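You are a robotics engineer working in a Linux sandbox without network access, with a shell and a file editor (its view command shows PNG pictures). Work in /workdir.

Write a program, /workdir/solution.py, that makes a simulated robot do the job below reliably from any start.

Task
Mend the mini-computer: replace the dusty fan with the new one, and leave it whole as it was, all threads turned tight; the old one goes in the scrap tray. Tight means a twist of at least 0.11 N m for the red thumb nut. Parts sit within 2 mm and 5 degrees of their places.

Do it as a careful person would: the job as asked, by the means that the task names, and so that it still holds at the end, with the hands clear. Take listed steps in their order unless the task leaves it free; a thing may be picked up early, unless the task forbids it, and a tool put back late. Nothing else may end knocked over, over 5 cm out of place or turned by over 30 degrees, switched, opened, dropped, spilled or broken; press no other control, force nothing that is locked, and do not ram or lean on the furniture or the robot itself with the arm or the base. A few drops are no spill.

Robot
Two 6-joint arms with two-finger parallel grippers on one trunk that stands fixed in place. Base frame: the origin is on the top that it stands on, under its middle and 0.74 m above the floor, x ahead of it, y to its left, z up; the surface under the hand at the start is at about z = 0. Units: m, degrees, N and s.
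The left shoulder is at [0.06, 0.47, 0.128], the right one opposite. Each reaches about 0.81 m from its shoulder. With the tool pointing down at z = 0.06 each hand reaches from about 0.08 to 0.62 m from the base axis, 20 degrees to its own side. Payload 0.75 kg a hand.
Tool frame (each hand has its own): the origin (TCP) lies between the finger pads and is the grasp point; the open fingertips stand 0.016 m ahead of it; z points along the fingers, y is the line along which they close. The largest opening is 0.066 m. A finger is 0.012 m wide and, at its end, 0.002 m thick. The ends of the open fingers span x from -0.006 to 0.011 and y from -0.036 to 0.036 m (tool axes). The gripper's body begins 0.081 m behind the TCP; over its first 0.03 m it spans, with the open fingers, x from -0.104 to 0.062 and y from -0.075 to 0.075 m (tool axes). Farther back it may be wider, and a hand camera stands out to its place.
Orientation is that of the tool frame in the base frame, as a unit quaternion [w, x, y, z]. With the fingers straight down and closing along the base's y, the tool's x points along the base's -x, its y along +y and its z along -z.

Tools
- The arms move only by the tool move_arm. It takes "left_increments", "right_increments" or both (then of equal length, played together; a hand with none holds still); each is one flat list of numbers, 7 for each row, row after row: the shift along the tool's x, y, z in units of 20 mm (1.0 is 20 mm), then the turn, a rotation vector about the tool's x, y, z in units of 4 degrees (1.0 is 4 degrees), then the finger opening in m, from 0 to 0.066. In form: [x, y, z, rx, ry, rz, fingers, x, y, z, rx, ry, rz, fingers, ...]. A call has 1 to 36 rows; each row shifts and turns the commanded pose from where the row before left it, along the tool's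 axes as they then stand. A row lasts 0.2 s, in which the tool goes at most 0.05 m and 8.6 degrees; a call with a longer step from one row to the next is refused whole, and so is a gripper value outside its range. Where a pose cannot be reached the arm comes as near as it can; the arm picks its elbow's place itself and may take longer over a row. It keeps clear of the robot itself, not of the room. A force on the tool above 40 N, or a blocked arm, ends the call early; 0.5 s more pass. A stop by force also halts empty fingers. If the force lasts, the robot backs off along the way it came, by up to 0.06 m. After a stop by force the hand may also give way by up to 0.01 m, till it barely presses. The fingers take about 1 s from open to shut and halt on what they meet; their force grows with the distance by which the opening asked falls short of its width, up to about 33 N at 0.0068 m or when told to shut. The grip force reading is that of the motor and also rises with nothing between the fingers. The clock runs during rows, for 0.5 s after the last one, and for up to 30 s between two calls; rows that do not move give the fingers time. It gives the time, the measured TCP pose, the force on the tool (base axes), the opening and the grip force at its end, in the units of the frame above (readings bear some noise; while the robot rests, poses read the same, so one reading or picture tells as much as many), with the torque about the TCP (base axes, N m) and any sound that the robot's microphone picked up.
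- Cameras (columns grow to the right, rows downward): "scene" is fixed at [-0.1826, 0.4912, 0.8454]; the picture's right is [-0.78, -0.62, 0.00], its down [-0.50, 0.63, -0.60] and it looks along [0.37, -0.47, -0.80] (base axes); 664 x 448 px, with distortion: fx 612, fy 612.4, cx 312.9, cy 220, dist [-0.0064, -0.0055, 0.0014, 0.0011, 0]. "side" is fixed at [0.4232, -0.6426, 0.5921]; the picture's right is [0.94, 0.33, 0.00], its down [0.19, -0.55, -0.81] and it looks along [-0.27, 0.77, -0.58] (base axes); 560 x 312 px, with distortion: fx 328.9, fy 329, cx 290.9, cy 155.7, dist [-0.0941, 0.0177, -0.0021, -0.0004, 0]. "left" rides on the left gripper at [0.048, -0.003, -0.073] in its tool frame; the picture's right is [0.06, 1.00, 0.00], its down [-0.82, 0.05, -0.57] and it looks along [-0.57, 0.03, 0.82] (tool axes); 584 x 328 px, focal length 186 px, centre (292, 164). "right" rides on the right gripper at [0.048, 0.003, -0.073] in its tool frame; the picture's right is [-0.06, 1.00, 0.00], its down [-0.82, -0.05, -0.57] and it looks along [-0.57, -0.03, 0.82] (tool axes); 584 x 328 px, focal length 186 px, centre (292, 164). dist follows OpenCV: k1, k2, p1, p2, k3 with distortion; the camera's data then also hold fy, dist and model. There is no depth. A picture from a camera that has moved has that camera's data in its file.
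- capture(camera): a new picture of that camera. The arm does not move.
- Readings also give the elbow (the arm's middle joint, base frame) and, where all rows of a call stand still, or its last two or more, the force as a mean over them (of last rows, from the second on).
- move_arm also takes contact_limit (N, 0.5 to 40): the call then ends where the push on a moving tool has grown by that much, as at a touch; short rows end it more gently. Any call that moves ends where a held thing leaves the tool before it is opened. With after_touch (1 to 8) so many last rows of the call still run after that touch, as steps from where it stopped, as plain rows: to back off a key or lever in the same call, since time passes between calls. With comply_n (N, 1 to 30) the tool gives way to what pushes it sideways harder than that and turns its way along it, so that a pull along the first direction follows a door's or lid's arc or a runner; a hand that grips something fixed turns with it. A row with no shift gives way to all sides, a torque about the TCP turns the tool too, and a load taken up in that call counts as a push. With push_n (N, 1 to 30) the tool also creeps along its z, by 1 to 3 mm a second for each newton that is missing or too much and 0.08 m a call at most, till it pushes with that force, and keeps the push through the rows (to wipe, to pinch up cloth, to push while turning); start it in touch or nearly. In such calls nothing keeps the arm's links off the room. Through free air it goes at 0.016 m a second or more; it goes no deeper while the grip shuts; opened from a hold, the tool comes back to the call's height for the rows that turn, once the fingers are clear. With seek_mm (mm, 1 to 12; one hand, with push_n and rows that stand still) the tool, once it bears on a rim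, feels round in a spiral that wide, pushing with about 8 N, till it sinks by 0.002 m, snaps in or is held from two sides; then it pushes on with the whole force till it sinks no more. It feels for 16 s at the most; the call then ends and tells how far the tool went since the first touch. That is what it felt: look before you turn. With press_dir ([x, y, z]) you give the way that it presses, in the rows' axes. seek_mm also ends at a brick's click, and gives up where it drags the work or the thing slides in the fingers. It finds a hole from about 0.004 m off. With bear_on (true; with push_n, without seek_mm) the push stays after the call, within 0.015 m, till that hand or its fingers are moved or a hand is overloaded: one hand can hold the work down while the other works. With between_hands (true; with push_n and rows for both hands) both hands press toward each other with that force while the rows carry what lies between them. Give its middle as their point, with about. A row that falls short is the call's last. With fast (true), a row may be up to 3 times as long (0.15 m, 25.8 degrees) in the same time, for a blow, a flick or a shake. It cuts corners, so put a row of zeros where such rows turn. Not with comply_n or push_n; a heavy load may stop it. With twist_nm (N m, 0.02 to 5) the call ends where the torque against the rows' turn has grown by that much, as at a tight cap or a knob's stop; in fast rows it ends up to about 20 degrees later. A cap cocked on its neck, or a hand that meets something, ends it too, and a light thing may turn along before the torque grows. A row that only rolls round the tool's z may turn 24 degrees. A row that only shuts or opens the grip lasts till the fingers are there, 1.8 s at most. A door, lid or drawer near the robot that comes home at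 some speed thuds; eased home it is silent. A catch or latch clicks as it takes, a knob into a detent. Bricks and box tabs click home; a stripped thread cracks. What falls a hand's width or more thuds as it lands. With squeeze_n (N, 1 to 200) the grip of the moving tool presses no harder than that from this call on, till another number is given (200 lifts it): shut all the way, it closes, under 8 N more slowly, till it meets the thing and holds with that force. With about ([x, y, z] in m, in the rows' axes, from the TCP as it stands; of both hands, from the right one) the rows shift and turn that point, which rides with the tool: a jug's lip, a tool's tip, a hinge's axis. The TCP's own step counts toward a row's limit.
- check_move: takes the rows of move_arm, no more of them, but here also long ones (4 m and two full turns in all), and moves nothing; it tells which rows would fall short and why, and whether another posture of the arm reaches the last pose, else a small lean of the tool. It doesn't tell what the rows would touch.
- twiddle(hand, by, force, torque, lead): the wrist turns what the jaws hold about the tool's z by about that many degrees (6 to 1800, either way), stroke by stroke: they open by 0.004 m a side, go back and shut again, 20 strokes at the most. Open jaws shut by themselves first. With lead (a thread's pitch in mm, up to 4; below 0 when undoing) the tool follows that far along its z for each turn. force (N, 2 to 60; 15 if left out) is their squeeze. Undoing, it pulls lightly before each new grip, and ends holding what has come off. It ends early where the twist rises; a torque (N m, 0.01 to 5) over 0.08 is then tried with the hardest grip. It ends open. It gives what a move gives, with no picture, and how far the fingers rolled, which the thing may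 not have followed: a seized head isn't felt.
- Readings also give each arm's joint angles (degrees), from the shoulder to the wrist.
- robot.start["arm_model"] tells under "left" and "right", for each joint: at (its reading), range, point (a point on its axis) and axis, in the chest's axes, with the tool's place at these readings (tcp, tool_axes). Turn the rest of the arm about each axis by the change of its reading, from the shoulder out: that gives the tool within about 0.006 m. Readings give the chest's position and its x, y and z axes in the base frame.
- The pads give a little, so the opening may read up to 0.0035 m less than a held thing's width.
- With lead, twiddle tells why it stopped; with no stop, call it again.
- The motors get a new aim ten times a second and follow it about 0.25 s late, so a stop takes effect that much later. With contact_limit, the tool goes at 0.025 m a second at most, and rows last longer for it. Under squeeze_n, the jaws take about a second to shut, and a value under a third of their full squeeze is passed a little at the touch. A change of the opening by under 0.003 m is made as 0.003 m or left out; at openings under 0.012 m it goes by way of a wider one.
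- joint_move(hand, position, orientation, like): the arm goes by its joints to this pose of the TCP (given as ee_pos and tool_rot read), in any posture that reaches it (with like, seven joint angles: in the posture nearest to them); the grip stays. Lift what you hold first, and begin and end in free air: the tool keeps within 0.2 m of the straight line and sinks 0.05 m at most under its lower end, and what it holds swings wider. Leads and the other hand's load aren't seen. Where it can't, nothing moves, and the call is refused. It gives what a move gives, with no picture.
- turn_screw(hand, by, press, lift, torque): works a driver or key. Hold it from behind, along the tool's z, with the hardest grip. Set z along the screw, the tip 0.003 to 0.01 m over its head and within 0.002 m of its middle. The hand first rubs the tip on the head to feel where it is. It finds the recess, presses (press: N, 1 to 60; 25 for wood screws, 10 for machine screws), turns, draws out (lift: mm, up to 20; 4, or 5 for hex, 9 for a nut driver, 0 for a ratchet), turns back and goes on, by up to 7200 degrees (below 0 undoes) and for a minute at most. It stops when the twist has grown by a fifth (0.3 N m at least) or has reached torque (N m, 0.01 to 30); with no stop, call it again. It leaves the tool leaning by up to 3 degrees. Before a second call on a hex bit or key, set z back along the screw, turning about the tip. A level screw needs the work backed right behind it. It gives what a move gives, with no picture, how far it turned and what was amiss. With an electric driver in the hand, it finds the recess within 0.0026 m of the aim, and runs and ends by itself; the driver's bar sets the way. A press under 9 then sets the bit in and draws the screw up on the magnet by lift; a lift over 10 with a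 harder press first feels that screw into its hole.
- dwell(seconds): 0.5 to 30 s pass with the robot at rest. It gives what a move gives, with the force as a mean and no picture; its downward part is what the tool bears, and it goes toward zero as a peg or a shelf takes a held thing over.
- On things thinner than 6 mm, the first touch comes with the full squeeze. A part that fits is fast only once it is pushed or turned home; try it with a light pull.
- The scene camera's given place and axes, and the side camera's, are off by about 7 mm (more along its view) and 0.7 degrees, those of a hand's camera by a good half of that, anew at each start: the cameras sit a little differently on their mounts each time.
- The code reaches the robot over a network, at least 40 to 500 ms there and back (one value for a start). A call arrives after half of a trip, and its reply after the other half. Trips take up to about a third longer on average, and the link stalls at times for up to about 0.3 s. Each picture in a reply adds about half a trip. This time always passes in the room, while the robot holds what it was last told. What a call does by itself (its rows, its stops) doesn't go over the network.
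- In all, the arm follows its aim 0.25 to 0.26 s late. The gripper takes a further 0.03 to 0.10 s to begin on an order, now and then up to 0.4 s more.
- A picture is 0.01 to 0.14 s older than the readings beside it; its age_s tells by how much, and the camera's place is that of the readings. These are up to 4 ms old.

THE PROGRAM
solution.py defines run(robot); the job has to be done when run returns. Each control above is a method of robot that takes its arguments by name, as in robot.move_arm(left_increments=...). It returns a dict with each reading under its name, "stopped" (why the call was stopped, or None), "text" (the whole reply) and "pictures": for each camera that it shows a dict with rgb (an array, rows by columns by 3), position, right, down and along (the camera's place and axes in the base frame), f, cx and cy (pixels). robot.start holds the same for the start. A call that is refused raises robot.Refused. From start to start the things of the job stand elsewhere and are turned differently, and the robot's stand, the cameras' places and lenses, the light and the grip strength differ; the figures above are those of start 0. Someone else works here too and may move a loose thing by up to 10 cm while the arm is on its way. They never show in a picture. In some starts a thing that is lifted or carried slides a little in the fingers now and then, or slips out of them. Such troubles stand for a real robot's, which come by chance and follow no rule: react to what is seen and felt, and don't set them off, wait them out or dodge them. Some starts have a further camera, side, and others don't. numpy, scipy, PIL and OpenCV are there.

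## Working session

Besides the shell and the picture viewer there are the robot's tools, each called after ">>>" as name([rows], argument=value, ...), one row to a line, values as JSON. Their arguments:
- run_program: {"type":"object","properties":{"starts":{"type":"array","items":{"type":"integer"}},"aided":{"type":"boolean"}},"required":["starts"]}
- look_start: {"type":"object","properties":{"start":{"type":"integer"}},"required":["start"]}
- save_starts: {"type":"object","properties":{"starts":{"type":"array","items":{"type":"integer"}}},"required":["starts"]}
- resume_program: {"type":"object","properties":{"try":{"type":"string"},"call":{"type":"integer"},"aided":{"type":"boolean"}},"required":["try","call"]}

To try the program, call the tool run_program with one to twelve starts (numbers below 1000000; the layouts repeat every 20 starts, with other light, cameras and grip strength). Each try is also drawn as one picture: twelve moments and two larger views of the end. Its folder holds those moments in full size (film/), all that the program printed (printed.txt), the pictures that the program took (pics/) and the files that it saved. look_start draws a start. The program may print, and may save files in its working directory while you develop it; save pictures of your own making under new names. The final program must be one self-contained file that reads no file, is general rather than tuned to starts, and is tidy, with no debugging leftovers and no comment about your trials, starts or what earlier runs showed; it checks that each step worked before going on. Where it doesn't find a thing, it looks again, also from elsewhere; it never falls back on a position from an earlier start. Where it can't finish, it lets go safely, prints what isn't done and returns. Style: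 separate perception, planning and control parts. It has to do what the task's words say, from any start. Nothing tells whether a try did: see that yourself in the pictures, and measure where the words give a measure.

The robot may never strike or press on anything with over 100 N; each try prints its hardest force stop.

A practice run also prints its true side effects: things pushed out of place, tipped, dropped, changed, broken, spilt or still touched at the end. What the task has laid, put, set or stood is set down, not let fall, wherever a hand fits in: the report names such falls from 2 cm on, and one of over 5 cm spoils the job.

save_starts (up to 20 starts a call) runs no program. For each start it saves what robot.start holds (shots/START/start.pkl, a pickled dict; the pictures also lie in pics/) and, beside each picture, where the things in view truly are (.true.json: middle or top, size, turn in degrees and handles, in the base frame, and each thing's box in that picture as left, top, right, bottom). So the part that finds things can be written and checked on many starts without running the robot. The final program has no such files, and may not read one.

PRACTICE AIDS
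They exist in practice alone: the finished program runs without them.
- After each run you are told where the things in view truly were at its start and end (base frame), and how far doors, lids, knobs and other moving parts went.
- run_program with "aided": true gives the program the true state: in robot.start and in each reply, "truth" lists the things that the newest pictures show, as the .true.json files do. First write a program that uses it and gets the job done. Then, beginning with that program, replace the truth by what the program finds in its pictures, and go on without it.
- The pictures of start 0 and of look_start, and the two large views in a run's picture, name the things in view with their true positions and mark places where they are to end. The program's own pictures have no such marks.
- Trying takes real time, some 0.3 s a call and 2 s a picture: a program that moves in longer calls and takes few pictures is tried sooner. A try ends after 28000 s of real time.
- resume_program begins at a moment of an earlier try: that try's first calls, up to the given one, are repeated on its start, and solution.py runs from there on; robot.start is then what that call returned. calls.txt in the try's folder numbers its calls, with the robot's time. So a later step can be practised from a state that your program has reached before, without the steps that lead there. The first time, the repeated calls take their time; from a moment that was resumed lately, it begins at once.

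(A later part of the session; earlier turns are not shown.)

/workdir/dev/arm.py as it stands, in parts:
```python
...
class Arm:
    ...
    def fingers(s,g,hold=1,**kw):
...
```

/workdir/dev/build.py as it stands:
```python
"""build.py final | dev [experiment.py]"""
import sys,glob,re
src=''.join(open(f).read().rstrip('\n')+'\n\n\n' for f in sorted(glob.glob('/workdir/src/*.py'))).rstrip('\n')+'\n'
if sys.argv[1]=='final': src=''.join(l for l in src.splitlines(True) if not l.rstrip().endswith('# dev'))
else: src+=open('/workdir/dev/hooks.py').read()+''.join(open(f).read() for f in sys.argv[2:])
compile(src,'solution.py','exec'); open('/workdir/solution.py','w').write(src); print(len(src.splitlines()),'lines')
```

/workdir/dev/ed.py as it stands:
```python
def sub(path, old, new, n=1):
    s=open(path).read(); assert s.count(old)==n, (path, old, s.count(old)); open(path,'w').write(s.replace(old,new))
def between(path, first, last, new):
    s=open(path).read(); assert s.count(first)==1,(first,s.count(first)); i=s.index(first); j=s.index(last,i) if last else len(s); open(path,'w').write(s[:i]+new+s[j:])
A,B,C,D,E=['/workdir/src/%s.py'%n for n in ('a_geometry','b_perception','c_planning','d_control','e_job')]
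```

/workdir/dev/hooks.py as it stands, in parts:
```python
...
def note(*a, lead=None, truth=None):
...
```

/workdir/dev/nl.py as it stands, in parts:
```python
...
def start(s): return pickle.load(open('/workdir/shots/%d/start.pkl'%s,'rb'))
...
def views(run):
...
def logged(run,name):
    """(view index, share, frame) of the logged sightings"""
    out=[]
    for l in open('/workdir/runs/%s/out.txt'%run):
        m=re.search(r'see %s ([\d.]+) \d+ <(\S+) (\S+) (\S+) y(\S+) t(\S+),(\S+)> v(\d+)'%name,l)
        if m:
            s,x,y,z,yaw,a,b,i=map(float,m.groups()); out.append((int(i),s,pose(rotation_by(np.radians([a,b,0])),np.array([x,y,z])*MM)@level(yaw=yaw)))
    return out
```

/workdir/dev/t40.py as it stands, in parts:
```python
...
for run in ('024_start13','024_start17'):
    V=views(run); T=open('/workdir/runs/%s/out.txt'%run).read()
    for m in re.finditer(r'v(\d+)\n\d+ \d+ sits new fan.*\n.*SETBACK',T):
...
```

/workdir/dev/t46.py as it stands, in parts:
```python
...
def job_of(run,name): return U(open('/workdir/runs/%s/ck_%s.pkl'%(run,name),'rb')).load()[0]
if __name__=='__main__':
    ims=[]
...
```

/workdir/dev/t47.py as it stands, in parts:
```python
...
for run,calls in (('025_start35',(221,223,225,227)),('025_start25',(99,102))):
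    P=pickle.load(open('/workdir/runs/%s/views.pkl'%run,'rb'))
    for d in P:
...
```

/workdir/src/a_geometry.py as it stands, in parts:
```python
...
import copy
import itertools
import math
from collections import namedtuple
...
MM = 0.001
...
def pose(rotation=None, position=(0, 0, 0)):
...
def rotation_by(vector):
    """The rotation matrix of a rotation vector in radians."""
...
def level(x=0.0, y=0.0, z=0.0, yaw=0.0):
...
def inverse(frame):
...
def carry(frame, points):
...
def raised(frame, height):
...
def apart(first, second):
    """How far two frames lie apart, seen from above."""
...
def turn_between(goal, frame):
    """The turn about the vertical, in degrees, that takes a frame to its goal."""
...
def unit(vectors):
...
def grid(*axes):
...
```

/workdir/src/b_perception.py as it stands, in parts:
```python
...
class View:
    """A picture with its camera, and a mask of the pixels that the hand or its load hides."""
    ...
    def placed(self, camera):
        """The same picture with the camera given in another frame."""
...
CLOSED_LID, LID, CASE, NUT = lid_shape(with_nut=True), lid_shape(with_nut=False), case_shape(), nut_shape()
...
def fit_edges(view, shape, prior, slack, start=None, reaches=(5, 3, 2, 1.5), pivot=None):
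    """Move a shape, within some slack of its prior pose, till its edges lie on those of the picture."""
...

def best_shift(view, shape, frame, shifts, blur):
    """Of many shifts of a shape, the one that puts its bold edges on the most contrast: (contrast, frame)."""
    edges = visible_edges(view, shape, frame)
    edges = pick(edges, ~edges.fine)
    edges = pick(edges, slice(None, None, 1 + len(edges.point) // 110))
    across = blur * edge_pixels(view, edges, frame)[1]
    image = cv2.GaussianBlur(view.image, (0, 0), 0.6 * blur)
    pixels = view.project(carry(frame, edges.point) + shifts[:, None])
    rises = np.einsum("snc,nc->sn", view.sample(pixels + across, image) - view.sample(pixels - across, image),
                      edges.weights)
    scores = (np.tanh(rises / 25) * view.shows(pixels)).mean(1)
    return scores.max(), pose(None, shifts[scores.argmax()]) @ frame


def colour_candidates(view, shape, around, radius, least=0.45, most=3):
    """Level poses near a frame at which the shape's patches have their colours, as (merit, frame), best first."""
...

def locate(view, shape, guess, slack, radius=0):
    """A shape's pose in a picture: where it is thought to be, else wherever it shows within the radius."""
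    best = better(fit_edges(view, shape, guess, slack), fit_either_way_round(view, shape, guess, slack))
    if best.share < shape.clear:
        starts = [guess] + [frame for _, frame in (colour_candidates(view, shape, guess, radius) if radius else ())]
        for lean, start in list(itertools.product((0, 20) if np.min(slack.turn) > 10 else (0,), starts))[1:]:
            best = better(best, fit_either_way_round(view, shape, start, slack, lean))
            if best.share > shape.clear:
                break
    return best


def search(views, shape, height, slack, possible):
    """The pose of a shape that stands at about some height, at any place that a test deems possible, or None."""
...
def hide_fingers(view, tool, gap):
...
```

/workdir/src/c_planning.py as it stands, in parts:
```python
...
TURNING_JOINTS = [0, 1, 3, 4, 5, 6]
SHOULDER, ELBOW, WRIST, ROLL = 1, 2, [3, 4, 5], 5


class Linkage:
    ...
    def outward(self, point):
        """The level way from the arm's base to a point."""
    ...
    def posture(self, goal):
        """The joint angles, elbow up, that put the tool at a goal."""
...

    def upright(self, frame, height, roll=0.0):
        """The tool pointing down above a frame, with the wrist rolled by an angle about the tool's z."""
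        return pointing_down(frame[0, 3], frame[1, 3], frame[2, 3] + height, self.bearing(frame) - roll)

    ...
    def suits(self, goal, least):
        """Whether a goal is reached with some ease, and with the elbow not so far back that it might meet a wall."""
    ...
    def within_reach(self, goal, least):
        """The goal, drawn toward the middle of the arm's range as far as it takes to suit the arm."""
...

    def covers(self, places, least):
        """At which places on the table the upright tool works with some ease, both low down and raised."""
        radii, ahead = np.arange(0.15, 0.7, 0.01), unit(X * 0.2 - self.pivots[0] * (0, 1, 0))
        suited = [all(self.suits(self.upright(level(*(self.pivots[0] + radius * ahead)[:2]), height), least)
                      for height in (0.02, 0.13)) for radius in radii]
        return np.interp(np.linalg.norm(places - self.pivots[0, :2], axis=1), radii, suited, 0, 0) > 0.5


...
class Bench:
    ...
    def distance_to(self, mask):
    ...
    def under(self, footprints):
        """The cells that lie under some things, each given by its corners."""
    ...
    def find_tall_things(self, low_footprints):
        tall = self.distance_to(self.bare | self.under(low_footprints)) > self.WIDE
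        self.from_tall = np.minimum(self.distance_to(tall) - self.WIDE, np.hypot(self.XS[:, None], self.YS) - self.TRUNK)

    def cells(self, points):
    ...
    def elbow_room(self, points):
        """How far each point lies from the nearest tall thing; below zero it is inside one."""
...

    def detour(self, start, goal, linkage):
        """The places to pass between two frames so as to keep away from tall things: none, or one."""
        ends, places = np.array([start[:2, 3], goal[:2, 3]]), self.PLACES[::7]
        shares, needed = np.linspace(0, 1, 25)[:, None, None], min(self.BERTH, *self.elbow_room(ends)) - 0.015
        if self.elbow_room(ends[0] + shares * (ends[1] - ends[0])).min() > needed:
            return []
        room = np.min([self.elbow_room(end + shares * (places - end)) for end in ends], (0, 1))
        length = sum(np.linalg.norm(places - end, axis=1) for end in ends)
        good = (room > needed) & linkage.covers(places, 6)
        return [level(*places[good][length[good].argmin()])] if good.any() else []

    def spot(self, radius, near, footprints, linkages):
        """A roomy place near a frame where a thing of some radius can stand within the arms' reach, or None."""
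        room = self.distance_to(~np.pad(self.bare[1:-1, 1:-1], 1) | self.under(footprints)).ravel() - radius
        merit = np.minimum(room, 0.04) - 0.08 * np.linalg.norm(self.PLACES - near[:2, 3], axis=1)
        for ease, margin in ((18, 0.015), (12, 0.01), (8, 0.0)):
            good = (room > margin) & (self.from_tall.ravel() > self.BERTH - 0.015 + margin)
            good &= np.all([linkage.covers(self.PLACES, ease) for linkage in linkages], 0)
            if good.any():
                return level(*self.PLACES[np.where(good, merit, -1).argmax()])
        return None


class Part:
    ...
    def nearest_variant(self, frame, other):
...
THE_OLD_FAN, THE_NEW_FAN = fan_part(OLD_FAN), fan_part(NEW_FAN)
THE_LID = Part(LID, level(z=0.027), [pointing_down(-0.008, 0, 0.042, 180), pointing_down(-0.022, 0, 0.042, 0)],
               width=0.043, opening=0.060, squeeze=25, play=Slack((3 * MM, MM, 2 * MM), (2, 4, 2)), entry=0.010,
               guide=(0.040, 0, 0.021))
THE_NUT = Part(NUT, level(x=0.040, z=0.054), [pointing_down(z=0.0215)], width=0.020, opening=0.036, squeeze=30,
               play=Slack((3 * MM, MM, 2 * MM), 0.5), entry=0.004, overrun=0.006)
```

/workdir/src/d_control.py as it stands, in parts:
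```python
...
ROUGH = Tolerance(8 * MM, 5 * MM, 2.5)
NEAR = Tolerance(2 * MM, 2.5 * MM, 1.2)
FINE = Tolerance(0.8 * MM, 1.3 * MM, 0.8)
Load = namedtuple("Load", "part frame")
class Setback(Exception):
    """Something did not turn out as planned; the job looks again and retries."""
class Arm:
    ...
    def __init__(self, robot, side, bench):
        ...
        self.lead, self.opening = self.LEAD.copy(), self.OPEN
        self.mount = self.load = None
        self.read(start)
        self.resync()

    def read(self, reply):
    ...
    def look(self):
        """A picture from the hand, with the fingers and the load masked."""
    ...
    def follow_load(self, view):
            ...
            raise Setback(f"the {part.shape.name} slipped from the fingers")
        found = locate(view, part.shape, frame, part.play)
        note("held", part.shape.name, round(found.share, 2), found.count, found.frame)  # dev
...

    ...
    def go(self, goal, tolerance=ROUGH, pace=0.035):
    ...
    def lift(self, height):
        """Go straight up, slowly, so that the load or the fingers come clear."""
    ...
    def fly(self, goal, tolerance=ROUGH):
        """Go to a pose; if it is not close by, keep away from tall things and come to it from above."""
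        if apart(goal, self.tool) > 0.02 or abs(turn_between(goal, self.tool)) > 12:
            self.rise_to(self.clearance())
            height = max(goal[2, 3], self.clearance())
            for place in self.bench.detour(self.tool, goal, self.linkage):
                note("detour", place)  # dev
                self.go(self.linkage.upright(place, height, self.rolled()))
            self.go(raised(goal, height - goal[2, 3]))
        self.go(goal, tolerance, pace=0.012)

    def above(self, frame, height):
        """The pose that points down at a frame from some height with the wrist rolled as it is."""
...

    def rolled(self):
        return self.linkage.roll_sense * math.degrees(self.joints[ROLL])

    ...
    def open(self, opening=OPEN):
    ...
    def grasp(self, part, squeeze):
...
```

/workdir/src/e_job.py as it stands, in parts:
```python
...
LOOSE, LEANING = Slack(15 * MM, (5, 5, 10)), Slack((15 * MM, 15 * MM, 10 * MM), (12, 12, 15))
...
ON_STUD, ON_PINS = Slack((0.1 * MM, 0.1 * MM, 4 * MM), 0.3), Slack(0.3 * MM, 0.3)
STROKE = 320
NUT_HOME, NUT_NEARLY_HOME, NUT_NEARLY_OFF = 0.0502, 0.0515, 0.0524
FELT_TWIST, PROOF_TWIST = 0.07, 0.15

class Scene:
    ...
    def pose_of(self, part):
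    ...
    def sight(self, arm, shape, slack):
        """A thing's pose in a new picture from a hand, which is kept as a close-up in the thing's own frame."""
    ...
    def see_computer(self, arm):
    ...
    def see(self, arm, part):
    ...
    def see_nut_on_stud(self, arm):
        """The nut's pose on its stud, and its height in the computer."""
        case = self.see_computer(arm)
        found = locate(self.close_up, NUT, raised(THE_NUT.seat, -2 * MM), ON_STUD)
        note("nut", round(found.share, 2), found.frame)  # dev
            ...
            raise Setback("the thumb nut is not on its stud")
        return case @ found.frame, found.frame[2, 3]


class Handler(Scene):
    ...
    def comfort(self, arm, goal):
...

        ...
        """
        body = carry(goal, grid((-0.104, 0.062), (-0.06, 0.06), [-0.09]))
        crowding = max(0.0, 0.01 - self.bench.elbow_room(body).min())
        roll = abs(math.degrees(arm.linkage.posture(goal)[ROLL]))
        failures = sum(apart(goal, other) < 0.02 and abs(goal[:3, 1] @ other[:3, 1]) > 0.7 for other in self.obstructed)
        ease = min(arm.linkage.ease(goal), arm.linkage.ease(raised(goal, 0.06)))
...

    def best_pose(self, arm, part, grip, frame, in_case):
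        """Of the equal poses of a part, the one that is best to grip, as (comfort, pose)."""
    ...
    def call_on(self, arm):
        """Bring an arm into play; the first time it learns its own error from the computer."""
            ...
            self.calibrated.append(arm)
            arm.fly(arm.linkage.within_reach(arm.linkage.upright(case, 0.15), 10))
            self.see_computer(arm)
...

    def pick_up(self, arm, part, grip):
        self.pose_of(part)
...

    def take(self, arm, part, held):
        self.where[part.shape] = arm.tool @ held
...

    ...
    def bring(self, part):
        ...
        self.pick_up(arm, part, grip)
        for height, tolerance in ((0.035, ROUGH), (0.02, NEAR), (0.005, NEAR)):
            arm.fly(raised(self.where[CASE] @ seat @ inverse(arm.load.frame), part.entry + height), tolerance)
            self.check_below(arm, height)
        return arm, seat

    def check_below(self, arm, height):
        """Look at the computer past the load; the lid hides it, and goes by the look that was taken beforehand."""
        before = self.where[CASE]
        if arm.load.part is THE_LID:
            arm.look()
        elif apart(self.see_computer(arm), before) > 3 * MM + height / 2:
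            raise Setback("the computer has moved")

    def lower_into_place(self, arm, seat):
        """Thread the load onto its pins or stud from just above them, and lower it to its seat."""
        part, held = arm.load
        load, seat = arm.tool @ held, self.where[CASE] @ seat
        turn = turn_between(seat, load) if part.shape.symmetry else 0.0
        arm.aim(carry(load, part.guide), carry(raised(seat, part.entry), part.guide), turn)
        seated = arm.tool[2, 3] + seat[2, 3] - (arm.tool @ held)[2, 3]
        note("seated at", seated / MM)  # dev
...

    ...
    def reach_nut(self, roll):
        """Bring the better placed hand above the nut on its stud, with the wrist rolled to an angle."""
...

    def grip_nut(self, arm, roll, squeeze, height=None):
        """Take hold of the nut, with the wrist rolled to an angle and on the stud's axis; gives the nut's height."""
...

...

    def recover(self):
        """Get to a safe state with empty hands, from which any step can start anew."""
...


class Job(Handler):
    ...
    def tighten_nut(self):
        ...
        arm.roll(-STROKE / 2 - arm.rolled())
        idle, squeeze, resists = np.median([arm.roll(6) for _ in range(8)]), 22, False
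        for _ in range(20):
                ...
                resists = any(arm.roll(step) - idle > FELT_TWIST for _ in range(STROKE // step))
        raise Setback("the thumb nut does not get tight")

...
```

View /workdir/pics/z.png

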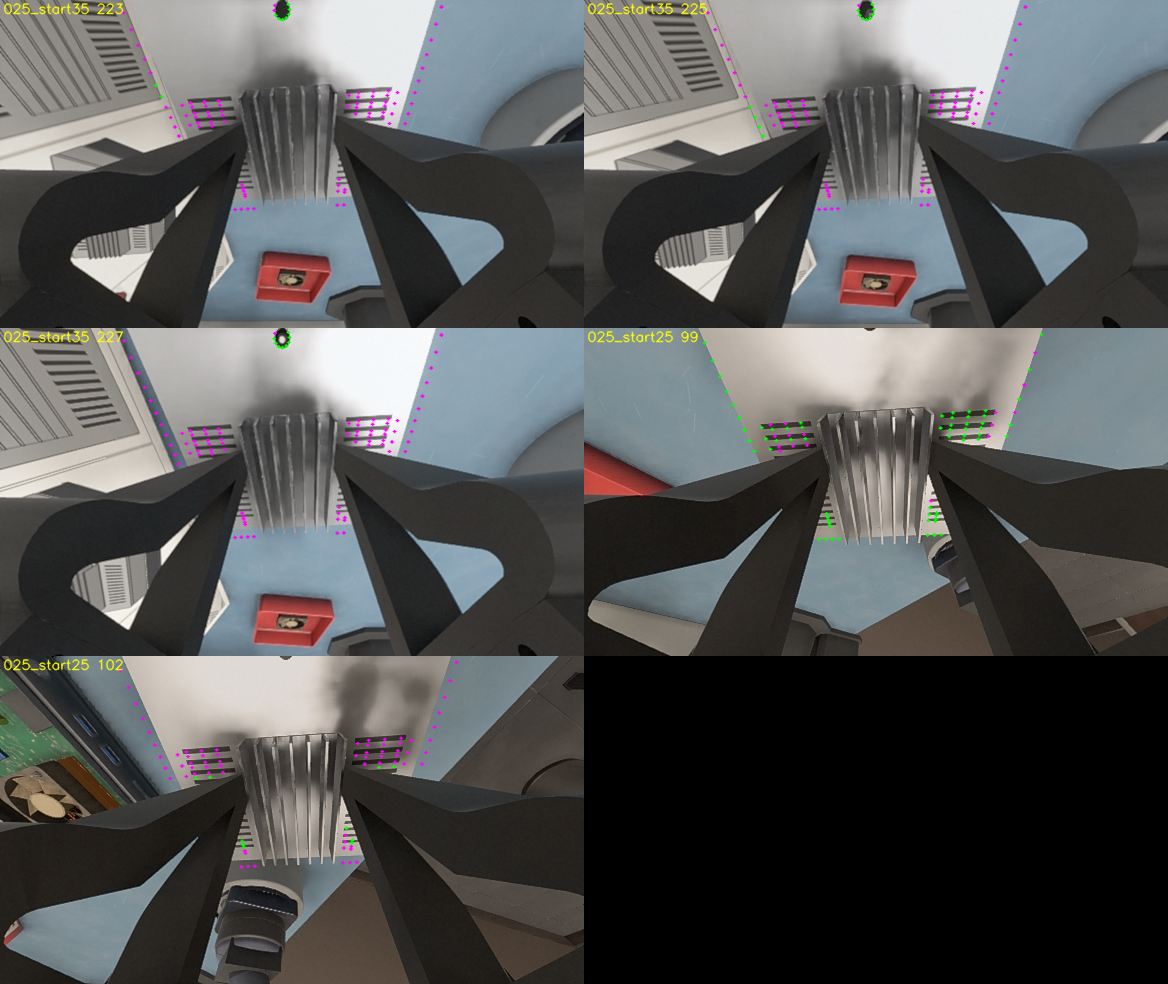

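```bash
cd /workdir && cp -r src src_025 && python3 - <<'EOF'
exec(open('/workdir/dev/ed.py').read())
# 1 sliding fits
sub(B,"def best_shift(",'''def fit_slid(view, shape, frame, slack, shifts):
    """The pose of a shape that can only have slid, by about one of some shifts."""
    return functools.reduce(better, (fit_edges(view, shape, pose(None, shift) @ frame, slack) for shift in shifts))


def best_shift(''')
sub(A,"import itertools\n","import functools\nimport itertools\n")
sub(D,"found = locate(view, part.shape, frame, part.play)","found = fit_slid(view, part.shape, frame, part.play, grid((0, -3, 3), [0], (0, 3, 6, 9, -3)) * MM)")
sub(E,"found = locate(self.close_up, NUT, raised(THE_NUT.seat, -2 * MM), ON_STUD)","found = fit_slid(self.close_up, NUT, THE_NUT.seat, ON_STUD, grid([0], [0], (-2, -4, 0)) * MM)")
sub(B,"def locate(view, shape, guess, slack, radius=0):","def locate(view, shape, guess, slack, radius):")
sub(B,"(colour_candidates(view, shape, guess, radius) if radius else ())]","colour_candidates(view, shape, guess, radius)]")

# 4 vantage
sub(C,"    def covers(self,",'''    def vantage(self, goal, frame, least):
        """The goal, swung about a frame that it looks at as far as it takes to suit the arm."""
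        point, away = frame[:3, 3], self.outward(frame[:3, 3])
        axis = unit(np.cross(Z, away)) * np.sign(0.35 - np.linalg.norm(away))
        turns = (rotation_by(axis * angle) for angle in np.radians(np.arange(0, 41, 2)))
        swung = (pose(turn, point - turn @ point) @ goal for turn in turns)
        return next((frame for frame in swung if self.suits(frame, least)), self.within_reach(goal, least))

    def covers(self,''')

# 5 tall map, body, route
sub(C,'''        tall = self.distance_to(self.bare | self.under(low_footprints)) > self.WIDE
        self.from_tall = np.minimum(self.distance_to(tall) - self.WIDE, np.hypot(self.XS[:, None], self.YS) - self.TRUNK)
''','''        low = self.bare | self.under(low_footprints)
        tall = ~low & (self.distance_to(self.distance_to(low) > self.WIDE) < 1.4 * self.WIDE)
        self.from_tall = np.minimum(self.distance_to(tall) - self.distance_to(~tall),
                                    np.hypot(self.XS[:, None], self.YS) - self.TRUNK)
''')
between(C,"    def detour(self","    def spot(self",'''    def room_on_way(self, linkage, start, end, rolls):
        """The least room that the gripper's body has on straight ways between places, as the wrist rolls evenly."""
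        shares = np.linspace(0, 1, 13)[:, None]
        places = (start + shares[..., None] * (end - start)) @ (1, 1j)
        yaws = np.angle(places - linkage.pivots[0, :2] @ (1, 1j)) - np.radians(np.interp(shares, (0, 1), rolls))
        body = places + np.exp(1j * yaws) * (GRIPPER_BODY[:, :2] @ (-1, 1j))[:, None, None]
        return self.elbow_room(np.stack([body.real, body.imag], -1)).min((0, 1))

    def detour(self, linkage, start, goal):
        """Where to pass, and roll the wrist, between two tool poses so as to keep off tall things; None if straight."""
        ends, rolls = [start[None, :2, 3], goal[None, :2, 3]], [linkage.roll(start), linkage.roll(goal)]
        needed = min(0.03, *(self.room_on_way(linkage, end, end, [roll] * 2)[0] for end, roll in zip(ends, rolls))) - 0.01
        straight = self.room_on_way(linkage, *ends, rolls)[0]
        if straight > needed:
            return None
        places = self.PLACES[::7][linkage.covers(self.PLACES[::7], 6)]
        room = np.min([self.room_on_way(linkage, end, places, [roll] * 2) for end, roll in zip(ends, rolls)]
                      + [self.room_on_way(linkage, places, places, rolls)], 0)
        best = (np.minimum(room, needed) - 0.02 * sum(np.linalg.norm(places - end, axis=1) for end in ends)).argmax()
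        return level(*places[best]) if room[best] > straight else None

''')
sub(C,"    def upright(self, frame",'''    def roll(self, goal):
        """The angle by which the wrist is rolled about the tool's z at a goal."""
        return self.roll_sense * math.degrees(self.posture(goal)[ROLL])

    def upright(self, frame''')
sub(C,"SHOULDER, ELBOW, WRIST, ROLL = 1, 2, [3, 4, 5], 5\n","""SHOULDER, ELBOW, WRIST, ROLL = 1, 2, [3, 4, 5], 5
GRIPPER_BODY = np.vstack([grid((-104, 66), (-55, -20, 20, 55), [-90]), grid((-60, -20, 20), (-72, 72), [-90])]) * MM
""")
sub(D,'''            for place in self.bench.detour(self.tool, goal, self.linkage):
                note("detour", place)  # dev
                self.go(self.linkage.upright(place, height, self.rolled()))
''','''            place = self.bench.detour(self.linkage, self.tool, goal)
            if place is not None:
                note("detour", place)  # dev
                self.go(self.linkage.upright(place, height, self.rolled()))
                self.roll(self.linkage.roll(goal) - self.rolled())
''')
sub(D,'''        if apart(goal, self.tool) > 0.02 or abs(turn_between(goal, self.tool)) > 12:
''','''        self.goal = goal
        if apart(goal, self.tool) > 0.02 or abs(turn_between(goal, self.tool)) > 12:
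''')
sub(D,"        self.mount = self.load = None\n","        self.mount = self.load = self.goal = None\n")
sub(E,'''        body = carry(goal, grid((-0.104, 0.062), (-0.06, 0.06), [-0.09]))
        crowding = max(0.0, 0.01 - self.bench.elbow_room(body).min())
        roll = abs(math.degrees(arm.linkage.posture(goal)[ROLL]))
        failures = sum(apart(goal, other) < 0.02 and''','''        crowding = max(0.0, 0.02 - self.bench.elbow_room(carry(goal, GRIPPER_BODY)).min())
        roll = abs(arm.linkage.roll(goal))
        failures = sum(apart(goal, other) < 0.06 and''')
# 7 spot
sub(C,"        merit = np.minimum(room, 0.04) - 0.08 * np.linalg.norm(self.PLACES - near[:2, 3], axis=1)\n",
"""        merit = np.minimum(room, 0.04) + 0.2 * np.minimum(self.from_tall.ravel(), 0.17)
        merit -= 0.08 * np.linalg.norm(self.PLACES - near[:2, 3], axis=1)
""")
sub(E,"arm.fly(arm.linkage.within_reach(arm.linkage.upright(case, 0.15), 10))","arm.fly(arm.linkage.vantage(arm.linkage.upright(case, 0.15), case, 10))")
# 6 pick up
between(E,"    def pick_up(self","    def take(self",'''    def close_in(self, arm, part, grip):
        """Come down on a part, looking again at each stage, till the open fingers stand beside it; gives its pose."""
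        frame = self.best_pose(arm, part, grip, self.pose_of(part), part in self.fitted)[1]
        arm.fly(arm.linkage.vantage(raised(frame @ grip, 0.10), frame, 0))
        frame = self.best_pose(arm, part, grip, self.see(arm, part), part in self.fitted)[1]
        for standoff in (0.05, 0.025):
            arm.fly(arm.linkage.vantage(frame @ grip @ level(z=-standoff), frame, 0), NEAR)
            before, frame = frame, part.nearest_variant(self.see(arm, part), frame)
            if apart(before, frame) > standoff / 3 or abs(turn_between(before, frame)) > 12:
                raise Setback(f"the {part.shape.name} has moved")
        arm.open(part.opening)
        arm.go(frame @ grip @ level(z=-0.02), NEAR._replace(height=0.01), pace=0.006)
        arm.go(frame @ grip, FINE, pace=0.006)
        if (arm.tool - frame @ grip)[2, 3] > 4.5 * MM:
            raise Setback(f"the fingers do not get down beside the {part.shape.name}")
        return frame

    def pick_up(self, arm, part, grip):
        self.pose_of(part)
        self.call_on(arm)
        arm.open()
        try:
            frame = self.close_in(arm, part, grip)
            arm.grasp(part, part.squeeze)
        except Setback:
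            self.obstructed.append(arm.goal)
            raise
        self.take(arm, part, inverse(arm.tool) @ frame)

''')
# 8 hover
between(E,"        for height, tolerance in ((0.035, ROUGH), (0.02, NEAR), (0.005, NEAR)):","    def lower_into_place",'''        for height, tolerance in ((0.035, ROUGH), (0.02, NEAR), (0.005, NEAR)):
            self.hover(arm, seat, height, tolerance)
        return arm, seat

    def hover(self, arm, seat, height, tolerance):
        """Hold the load some way above its pins or stud, and look; once more if it has slid in the fingers.

        The lid hides the computer, and goes by the look that was taken beforehand.
        """
        for _ in range(3):
            (part, held), case = arm.load, self.where[CASE]
            arm.fly(raised(case @ seat @ inverse(held), part.entry + height), tolerance)
            if part is THE_LID:
                arm.look()
            elif apart(self.see_computer(arm), case) > 3 * MM + height / 2:
                raise Setback("the computer has moved")
            if np.linalg.norm((arm.load.frame - held)[:3, 3]) < 2 * MM:
                return

''')
# 2 unscrew
between(E,"    def grip_nut(self","    def recover(self",'''    def grip_nut(self, arm, roll, squeeze):
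        """Take hold of the nut, with the wrist rolled to an angle and on the stud's axis; gives the nut's height."""
        arm.open(THE_NUT.opening)
        arm.roll(roll - arm.rolled())
        height = self.see_nut_on_stud(arm)
        nut = self.where[CASE] @ level(x=THE_NUT.seat[0, 3], z=height)
        if apart(nut, arm.tool) > 6 * MM:
            raise Setback("the computer has moved")
        arm.go(arm.above(nut, THE_NUT.grips[0][2, 3]), FINE, pace=0.012)
        arm.grasp(THE_NUT, squeeze)
        return height

    def unscrew(self):
        """Turn the nut till it has been near the end of its thread for three strokes running, and lift it off."""
        arm, height, near_end = self.reach_nut(STROKE / 2), 0.0, 0
        for _ in range(14):
            height = self.grip_nut(arm, STROKE / 2, THE_NUT.squeeze if height < NUT_HOME or near_end == 2 else 15)
            arm.roll(-STROKE)
            near_end = near_end + 1 if height > NUT_NEARLY_OFF else 0
            if near_end == 3:
                break
        else:
            raise Setback("the thumb nut does not come undone")
        gripped, case = arm.tool, self.where[CASE]
        held = inverse(gripped) @ case @ THE_NUT.seat
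        arm.lift(0.012)
        arm.load = Load(THE_NUT, held)
        try:
            nut = inverse(self.sight(arm, CASE, LOOSE)) @ arm.tool @ arm.load.frame
        finally:
            held, arm.load, self.where[CASE] = arm.load.frame, None, case
        note("lifted", nut)  # dev
        if nut[2, 3] < THE_NUT.seat[2, 3] + 3 * MM:
            arm.go(gripped, NEAR, pace=0.004)
            raise Setback("the thumb nut is still on its thread")
        self.take(arm, THE_NUT, held)
        return arm

''')
sub(E,'''        """The nut's pose on its stud, and its height in the computer."""''','''        """The height, in the computer, of the nut on its stud."""''')
sub(E,"        return case @ found.frame, found.frame[2, 3]\n","        return found.frame[2, 3]\n")
# 3 tighten
between(E,"        idle, squeeze, resists = np.median",'        raise Setback("the thumb nut does not get tight")','''        idle, squeeze, resists = [arm.roll(6) for _ in range(8)], 25, False
        for _ in range(20):
            near_home = self.grip_nut(arm, -STROKE / 2, squeeze) < NUT_NEARLY_HOME
            if near_home and resists:
                twists = np.sort([arm.roll(6) for _ in range(7)]) - np.median(idle)
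                note("twist", twists[-2], "idle", np.median(idle))  # dev
                if twists[-2] > PROOF_TWIST:
                    return
                resists = np.median(twists) > FELT_TWIST
                squeeze += 5 * resists
            else:
                resists = arm.roll_till_it_resists(STROKE, 20 if near_home else 80, FELT_TWIST, idle)
''')
sub(D,"    def rolled(self):",'''    def roll_till_it_resists(self, angle, step, rise, idle):
        """Roll in steps till the twist is well above the idle ones, to which each free step adds; tells whether so."""
        for _ in range(angle // step):
            twist = self.roll(step)
            if twist > np.median(idle) + rise:
                return True
            idle.append(twist)
        return False

    def rolled(self):''')
sub(E,"FELT_TWIST, PROOF_TWIST = 0.07, 0.15","FELT_TWIST, PROOF_TWIST = 0.085, 0.16")
EOF
python3 dev/build.py dev
cat > dev/t48.py <<'EOF'
exec(open('/workdir/dev/t46.py').read().replace("__name__=='__main__'","0"))
# in-hand and on-stud fits, offline
for run in sorted(glob.glob('/workdir/runs/025_*'))+sorted(glob.glob('/workdir/runs/024_*')):
    run=run.split('/')[-1]; P=pickle.load(open('/workdir/runs/%s/views.pkl'%run,'rb')); txt=open('/workdir/runs/%s/out.txt'%run).read()
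    parts={p.shape.name:p for p in (THE_LID,THE_NUT,THE_NEW_FAN,THE_OLD_FAN)}; t=time.time(); n=0
    for d in P:
        if not d['load']: continue
        v=View(d['picture']); v.camera=d['camera']; hide_fingers(v,d['tool'],d['gap']); v=v.placed(d['mount']); part=parts[d['load'][0]]
        r=fit_slid(v,part.shape,d['load'][1],part.play,grid((0,-3,3),[0],(0,3,6,9,-3))*MM); n+=1
        m=re.search(r'\n%d \d+ held (.*)'%d['call'],txt)
        if not m: continue
        old=[float(x) for x in re.search(r'([\d.]+) \d+ <(\S+) (\S+) (\S+) ',m[1]).groups()]
        if np.linalg.norm(r.frame[:3,3]/MM-old[1:])>0.8 or r.share<old[0]-.05: print(run,d['call'],'%.2f'%r.share,r.frame[:3,3]/MM,'| was',m[1])
    H=[]
    L={i:f for i,s,f in logged(run,'lid')}; V=views(run)
    for m in re.finditer(r'v(\d+)\n\d+ \d+ nut ([\d.]+) <\S+ \S+ (\S+) ',txt):
        i=int(m[1]); v=V[i].placed(THE_LID.seat@inverse(L[i])@V[i].camera); r=fit_slid(v,NUT,THE_NUT.seat,ON_STUD,grid([0],[0],(-2,-4,0))*MM)
        H.append('%.1f'%(r.frame[2,3]/MM)+('(%s %.2f)'%(m[3],r.share) if abs(r.frame[2,3]/MM-float(m[3]))>.35 or r.share<.75 else ''))
    print(run,' '.join(H))
EOF
python3 dev/t48.py
```

```text
1642 lines
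025_start20 50.1 50.7 51.3 51.8 52.5 53.2 53.8 53.8 54.1 53.3 53.3 52.8 52.4 52.4 51.7 51.3 51.1 51.1 51.0 50.9 50.8 50.7 50.7
025_start21 50.0 50.8 51.2 52.0 52.6 53.2 53.7 53.2 53.4 52.7 52.2 51.6 50.9 50.3 49.8
025_start22 49.8 50.7(52.4 0.90) 51.2 51.9
025_start23 49.7 50.7 51.2 51.9 52.7 53.1 53.7 53.0 53.3 53.1 52.7 52.2 52.0 51.3 51.3 51.3 50.9 50.8 50.8 50.5 50.5 50.4 50.2 50.3 50.1 50.0(51.7 0.95) 49.7
025_start24 49.9 50.5 51.0 51.7 52.4 53.0 53.5
025_start25 102 0.99 [ 9.02 -0.07 47.02] | was lid 0.31 33 <-5.4 -8.3 58.5 y179.4 t-1.1,-0.5>
025_start25 49.9 50.7 51.3 52.0 52.5 53.3 53.9 53.4 53.4 52.8 52.0 51.4 50.7 50.1 49.7
025_start26 49.8 50.6 51.1 51.9 52.4 53.0 53.6 53.9 53.8 53.8 53.6 53.3 52.7 52.1 51.6 51.6 50.8 50.9 50.8 50.6 50.4 50.4 50.3 50.1 50.2
025_start27 49.5 50.4 51.1 51.6 52.3 52.9 53.6 54.3 53.8 53.8 53.2 52.4 51.9 51.2 50.6 50.5 50.3 50.1
025_start28 48.7 49.9 50.5 51.2 51.7 52.3 52.9 53.3 53.7 52.8 52.9 52.3 51.7 51.2 50.5 49.7 49.5 49.5
025_start33 50.2 50.9 51.3 51.9 52.4 53.3 53.8
025_start35 223 0.89 [ 9.16  0.06 48.25] | was lid 0.36 38 <1.6 4.3 55.6 y-179.8 t0.2,1.1>
025_start35 225 0.90 [ 9.16  0.04 48.23] | was lid 0.40 35 <7.8 -0.6 42.1 y-177.7 t-1.9,-1.2>
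025_start35 49.4 50.3 50.9 51.6 52.3 52.8 53.4 53.5 53.1 53.3 52.8 52.1 51.5 50.9 50.2 49.7
025_start37 49.8 50.6 51.1 51.9 52.5 53.0 53.7 54.0 54.3 53.6 53.1 52.4 51.8 51.1 50.7
024_start10 50.1 50.8 51.4 52.0 52.6 53.3 53.9 54.0 54.3 53.8 53.2 52.6 51.9 51.2 50.7 50.7
024_start12 49.7 50.6 51.2 51.8 52.4 52.9 53.6 53.9 53.8 53.2 52.7 52.0 51.3 50.7 50.2 50.2
024_start13 202 0.55 [-0.48 -0.01 20.19] | was new fan 0.42 47 <0.5 0.6 20.3 y-91.5 t-1.3,3.0>
024_start13 50.0 50.7 51.4 52.1 52.7 53.4 53.9 53.3 53.4 52.8 52.2 51.6 51.0 50.3 50.0
024_start14 319 0.78 [-1.64  0.09 21.06] | was thumb nut 0.75 45 <-0.9 0.0 19.8 y-0.2 t0.1,-0.4>
024_start14 49.2 50.2 50.9 51.5 52.3 52.7 53.2 53.5 53.3 53.6 52.8 52.3 51.7 51.1 50.5 50.0
024_start15 49.8 50.6 51.1 51.7 52.4 53.0 53.7 53.7
024_start16 308 0.90 [-0.73 -0.06 19.54] | was thumb nut 0.89 54 <-2.0 -0.1 21.2 y-0.2 t0.0,-0.6>
024_start16 49.9 50.5 51.1 51.7 52.5 53.1 53.6 54.1 54.2 53.6 52.8 52.4 51.6 51.1 50.7
024_start17 339 0.69 [-0.1   0.06 20.23] | was new fan 0.49 56 <0.7 0.6 20.6 y-0.6 t-4.1,1.3>
024_start17 445 0.94 [-1.55  0.01 21.82] | was thumb nut 0.92 55 <-0.7 0.0 20.6 y-0.1 t0.1,-0.5>
024_start17 49.8 50.8 51.4 52.1 52.8 53.3 53.7 53.9 54.1 53.6 53.0 52.3 51.7 51.0 50.6
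024_start18 49.5 50.4 51.3 51.6 52.4 53.0 53.6 54.1 53.5 54.0(51.9 0.94) 53.5 52.7 52.1 51.3 50.6 50.1
024_start19 190 0.58 [ 0.63  0.05 20.67] | was new fan 0.56 62 <2.5 -0.3 19.3 y-89.8 t3.5,5.0>
024_start19 50.0 50.6 51.4 51.9 52.5 53.1 53.8 53.7 53.6 53.0 52.3 51.7 51.0 50.5 50.2 50.0(51.6 0.94) 50.0 50.1
024_start5 49.6 50.3 51.0 51.5 52.2 52.7 53.4 53.6 53.7 53.5 52.9 52.3 51.7 51.1 50.5 50.3 49.9 49.9 49.9 50.2 50.0 50.0
024_start7 69 1.00 [ 0.21  0.13 22.56] | was thumb nut 1.00 62 <0.7 0.1 21.8 y25.9 t-0.4,-0.1>
024_start7 50.2 50.7 51.4 52.0 52.6 53.3 53.9
024_start8 49.3 50.2 50.8 51.4 52.0 52.7 53.3 54.1 53.2 53.7 52.9 52.4 51.9 51.1 50.6 49.9 50.1
```

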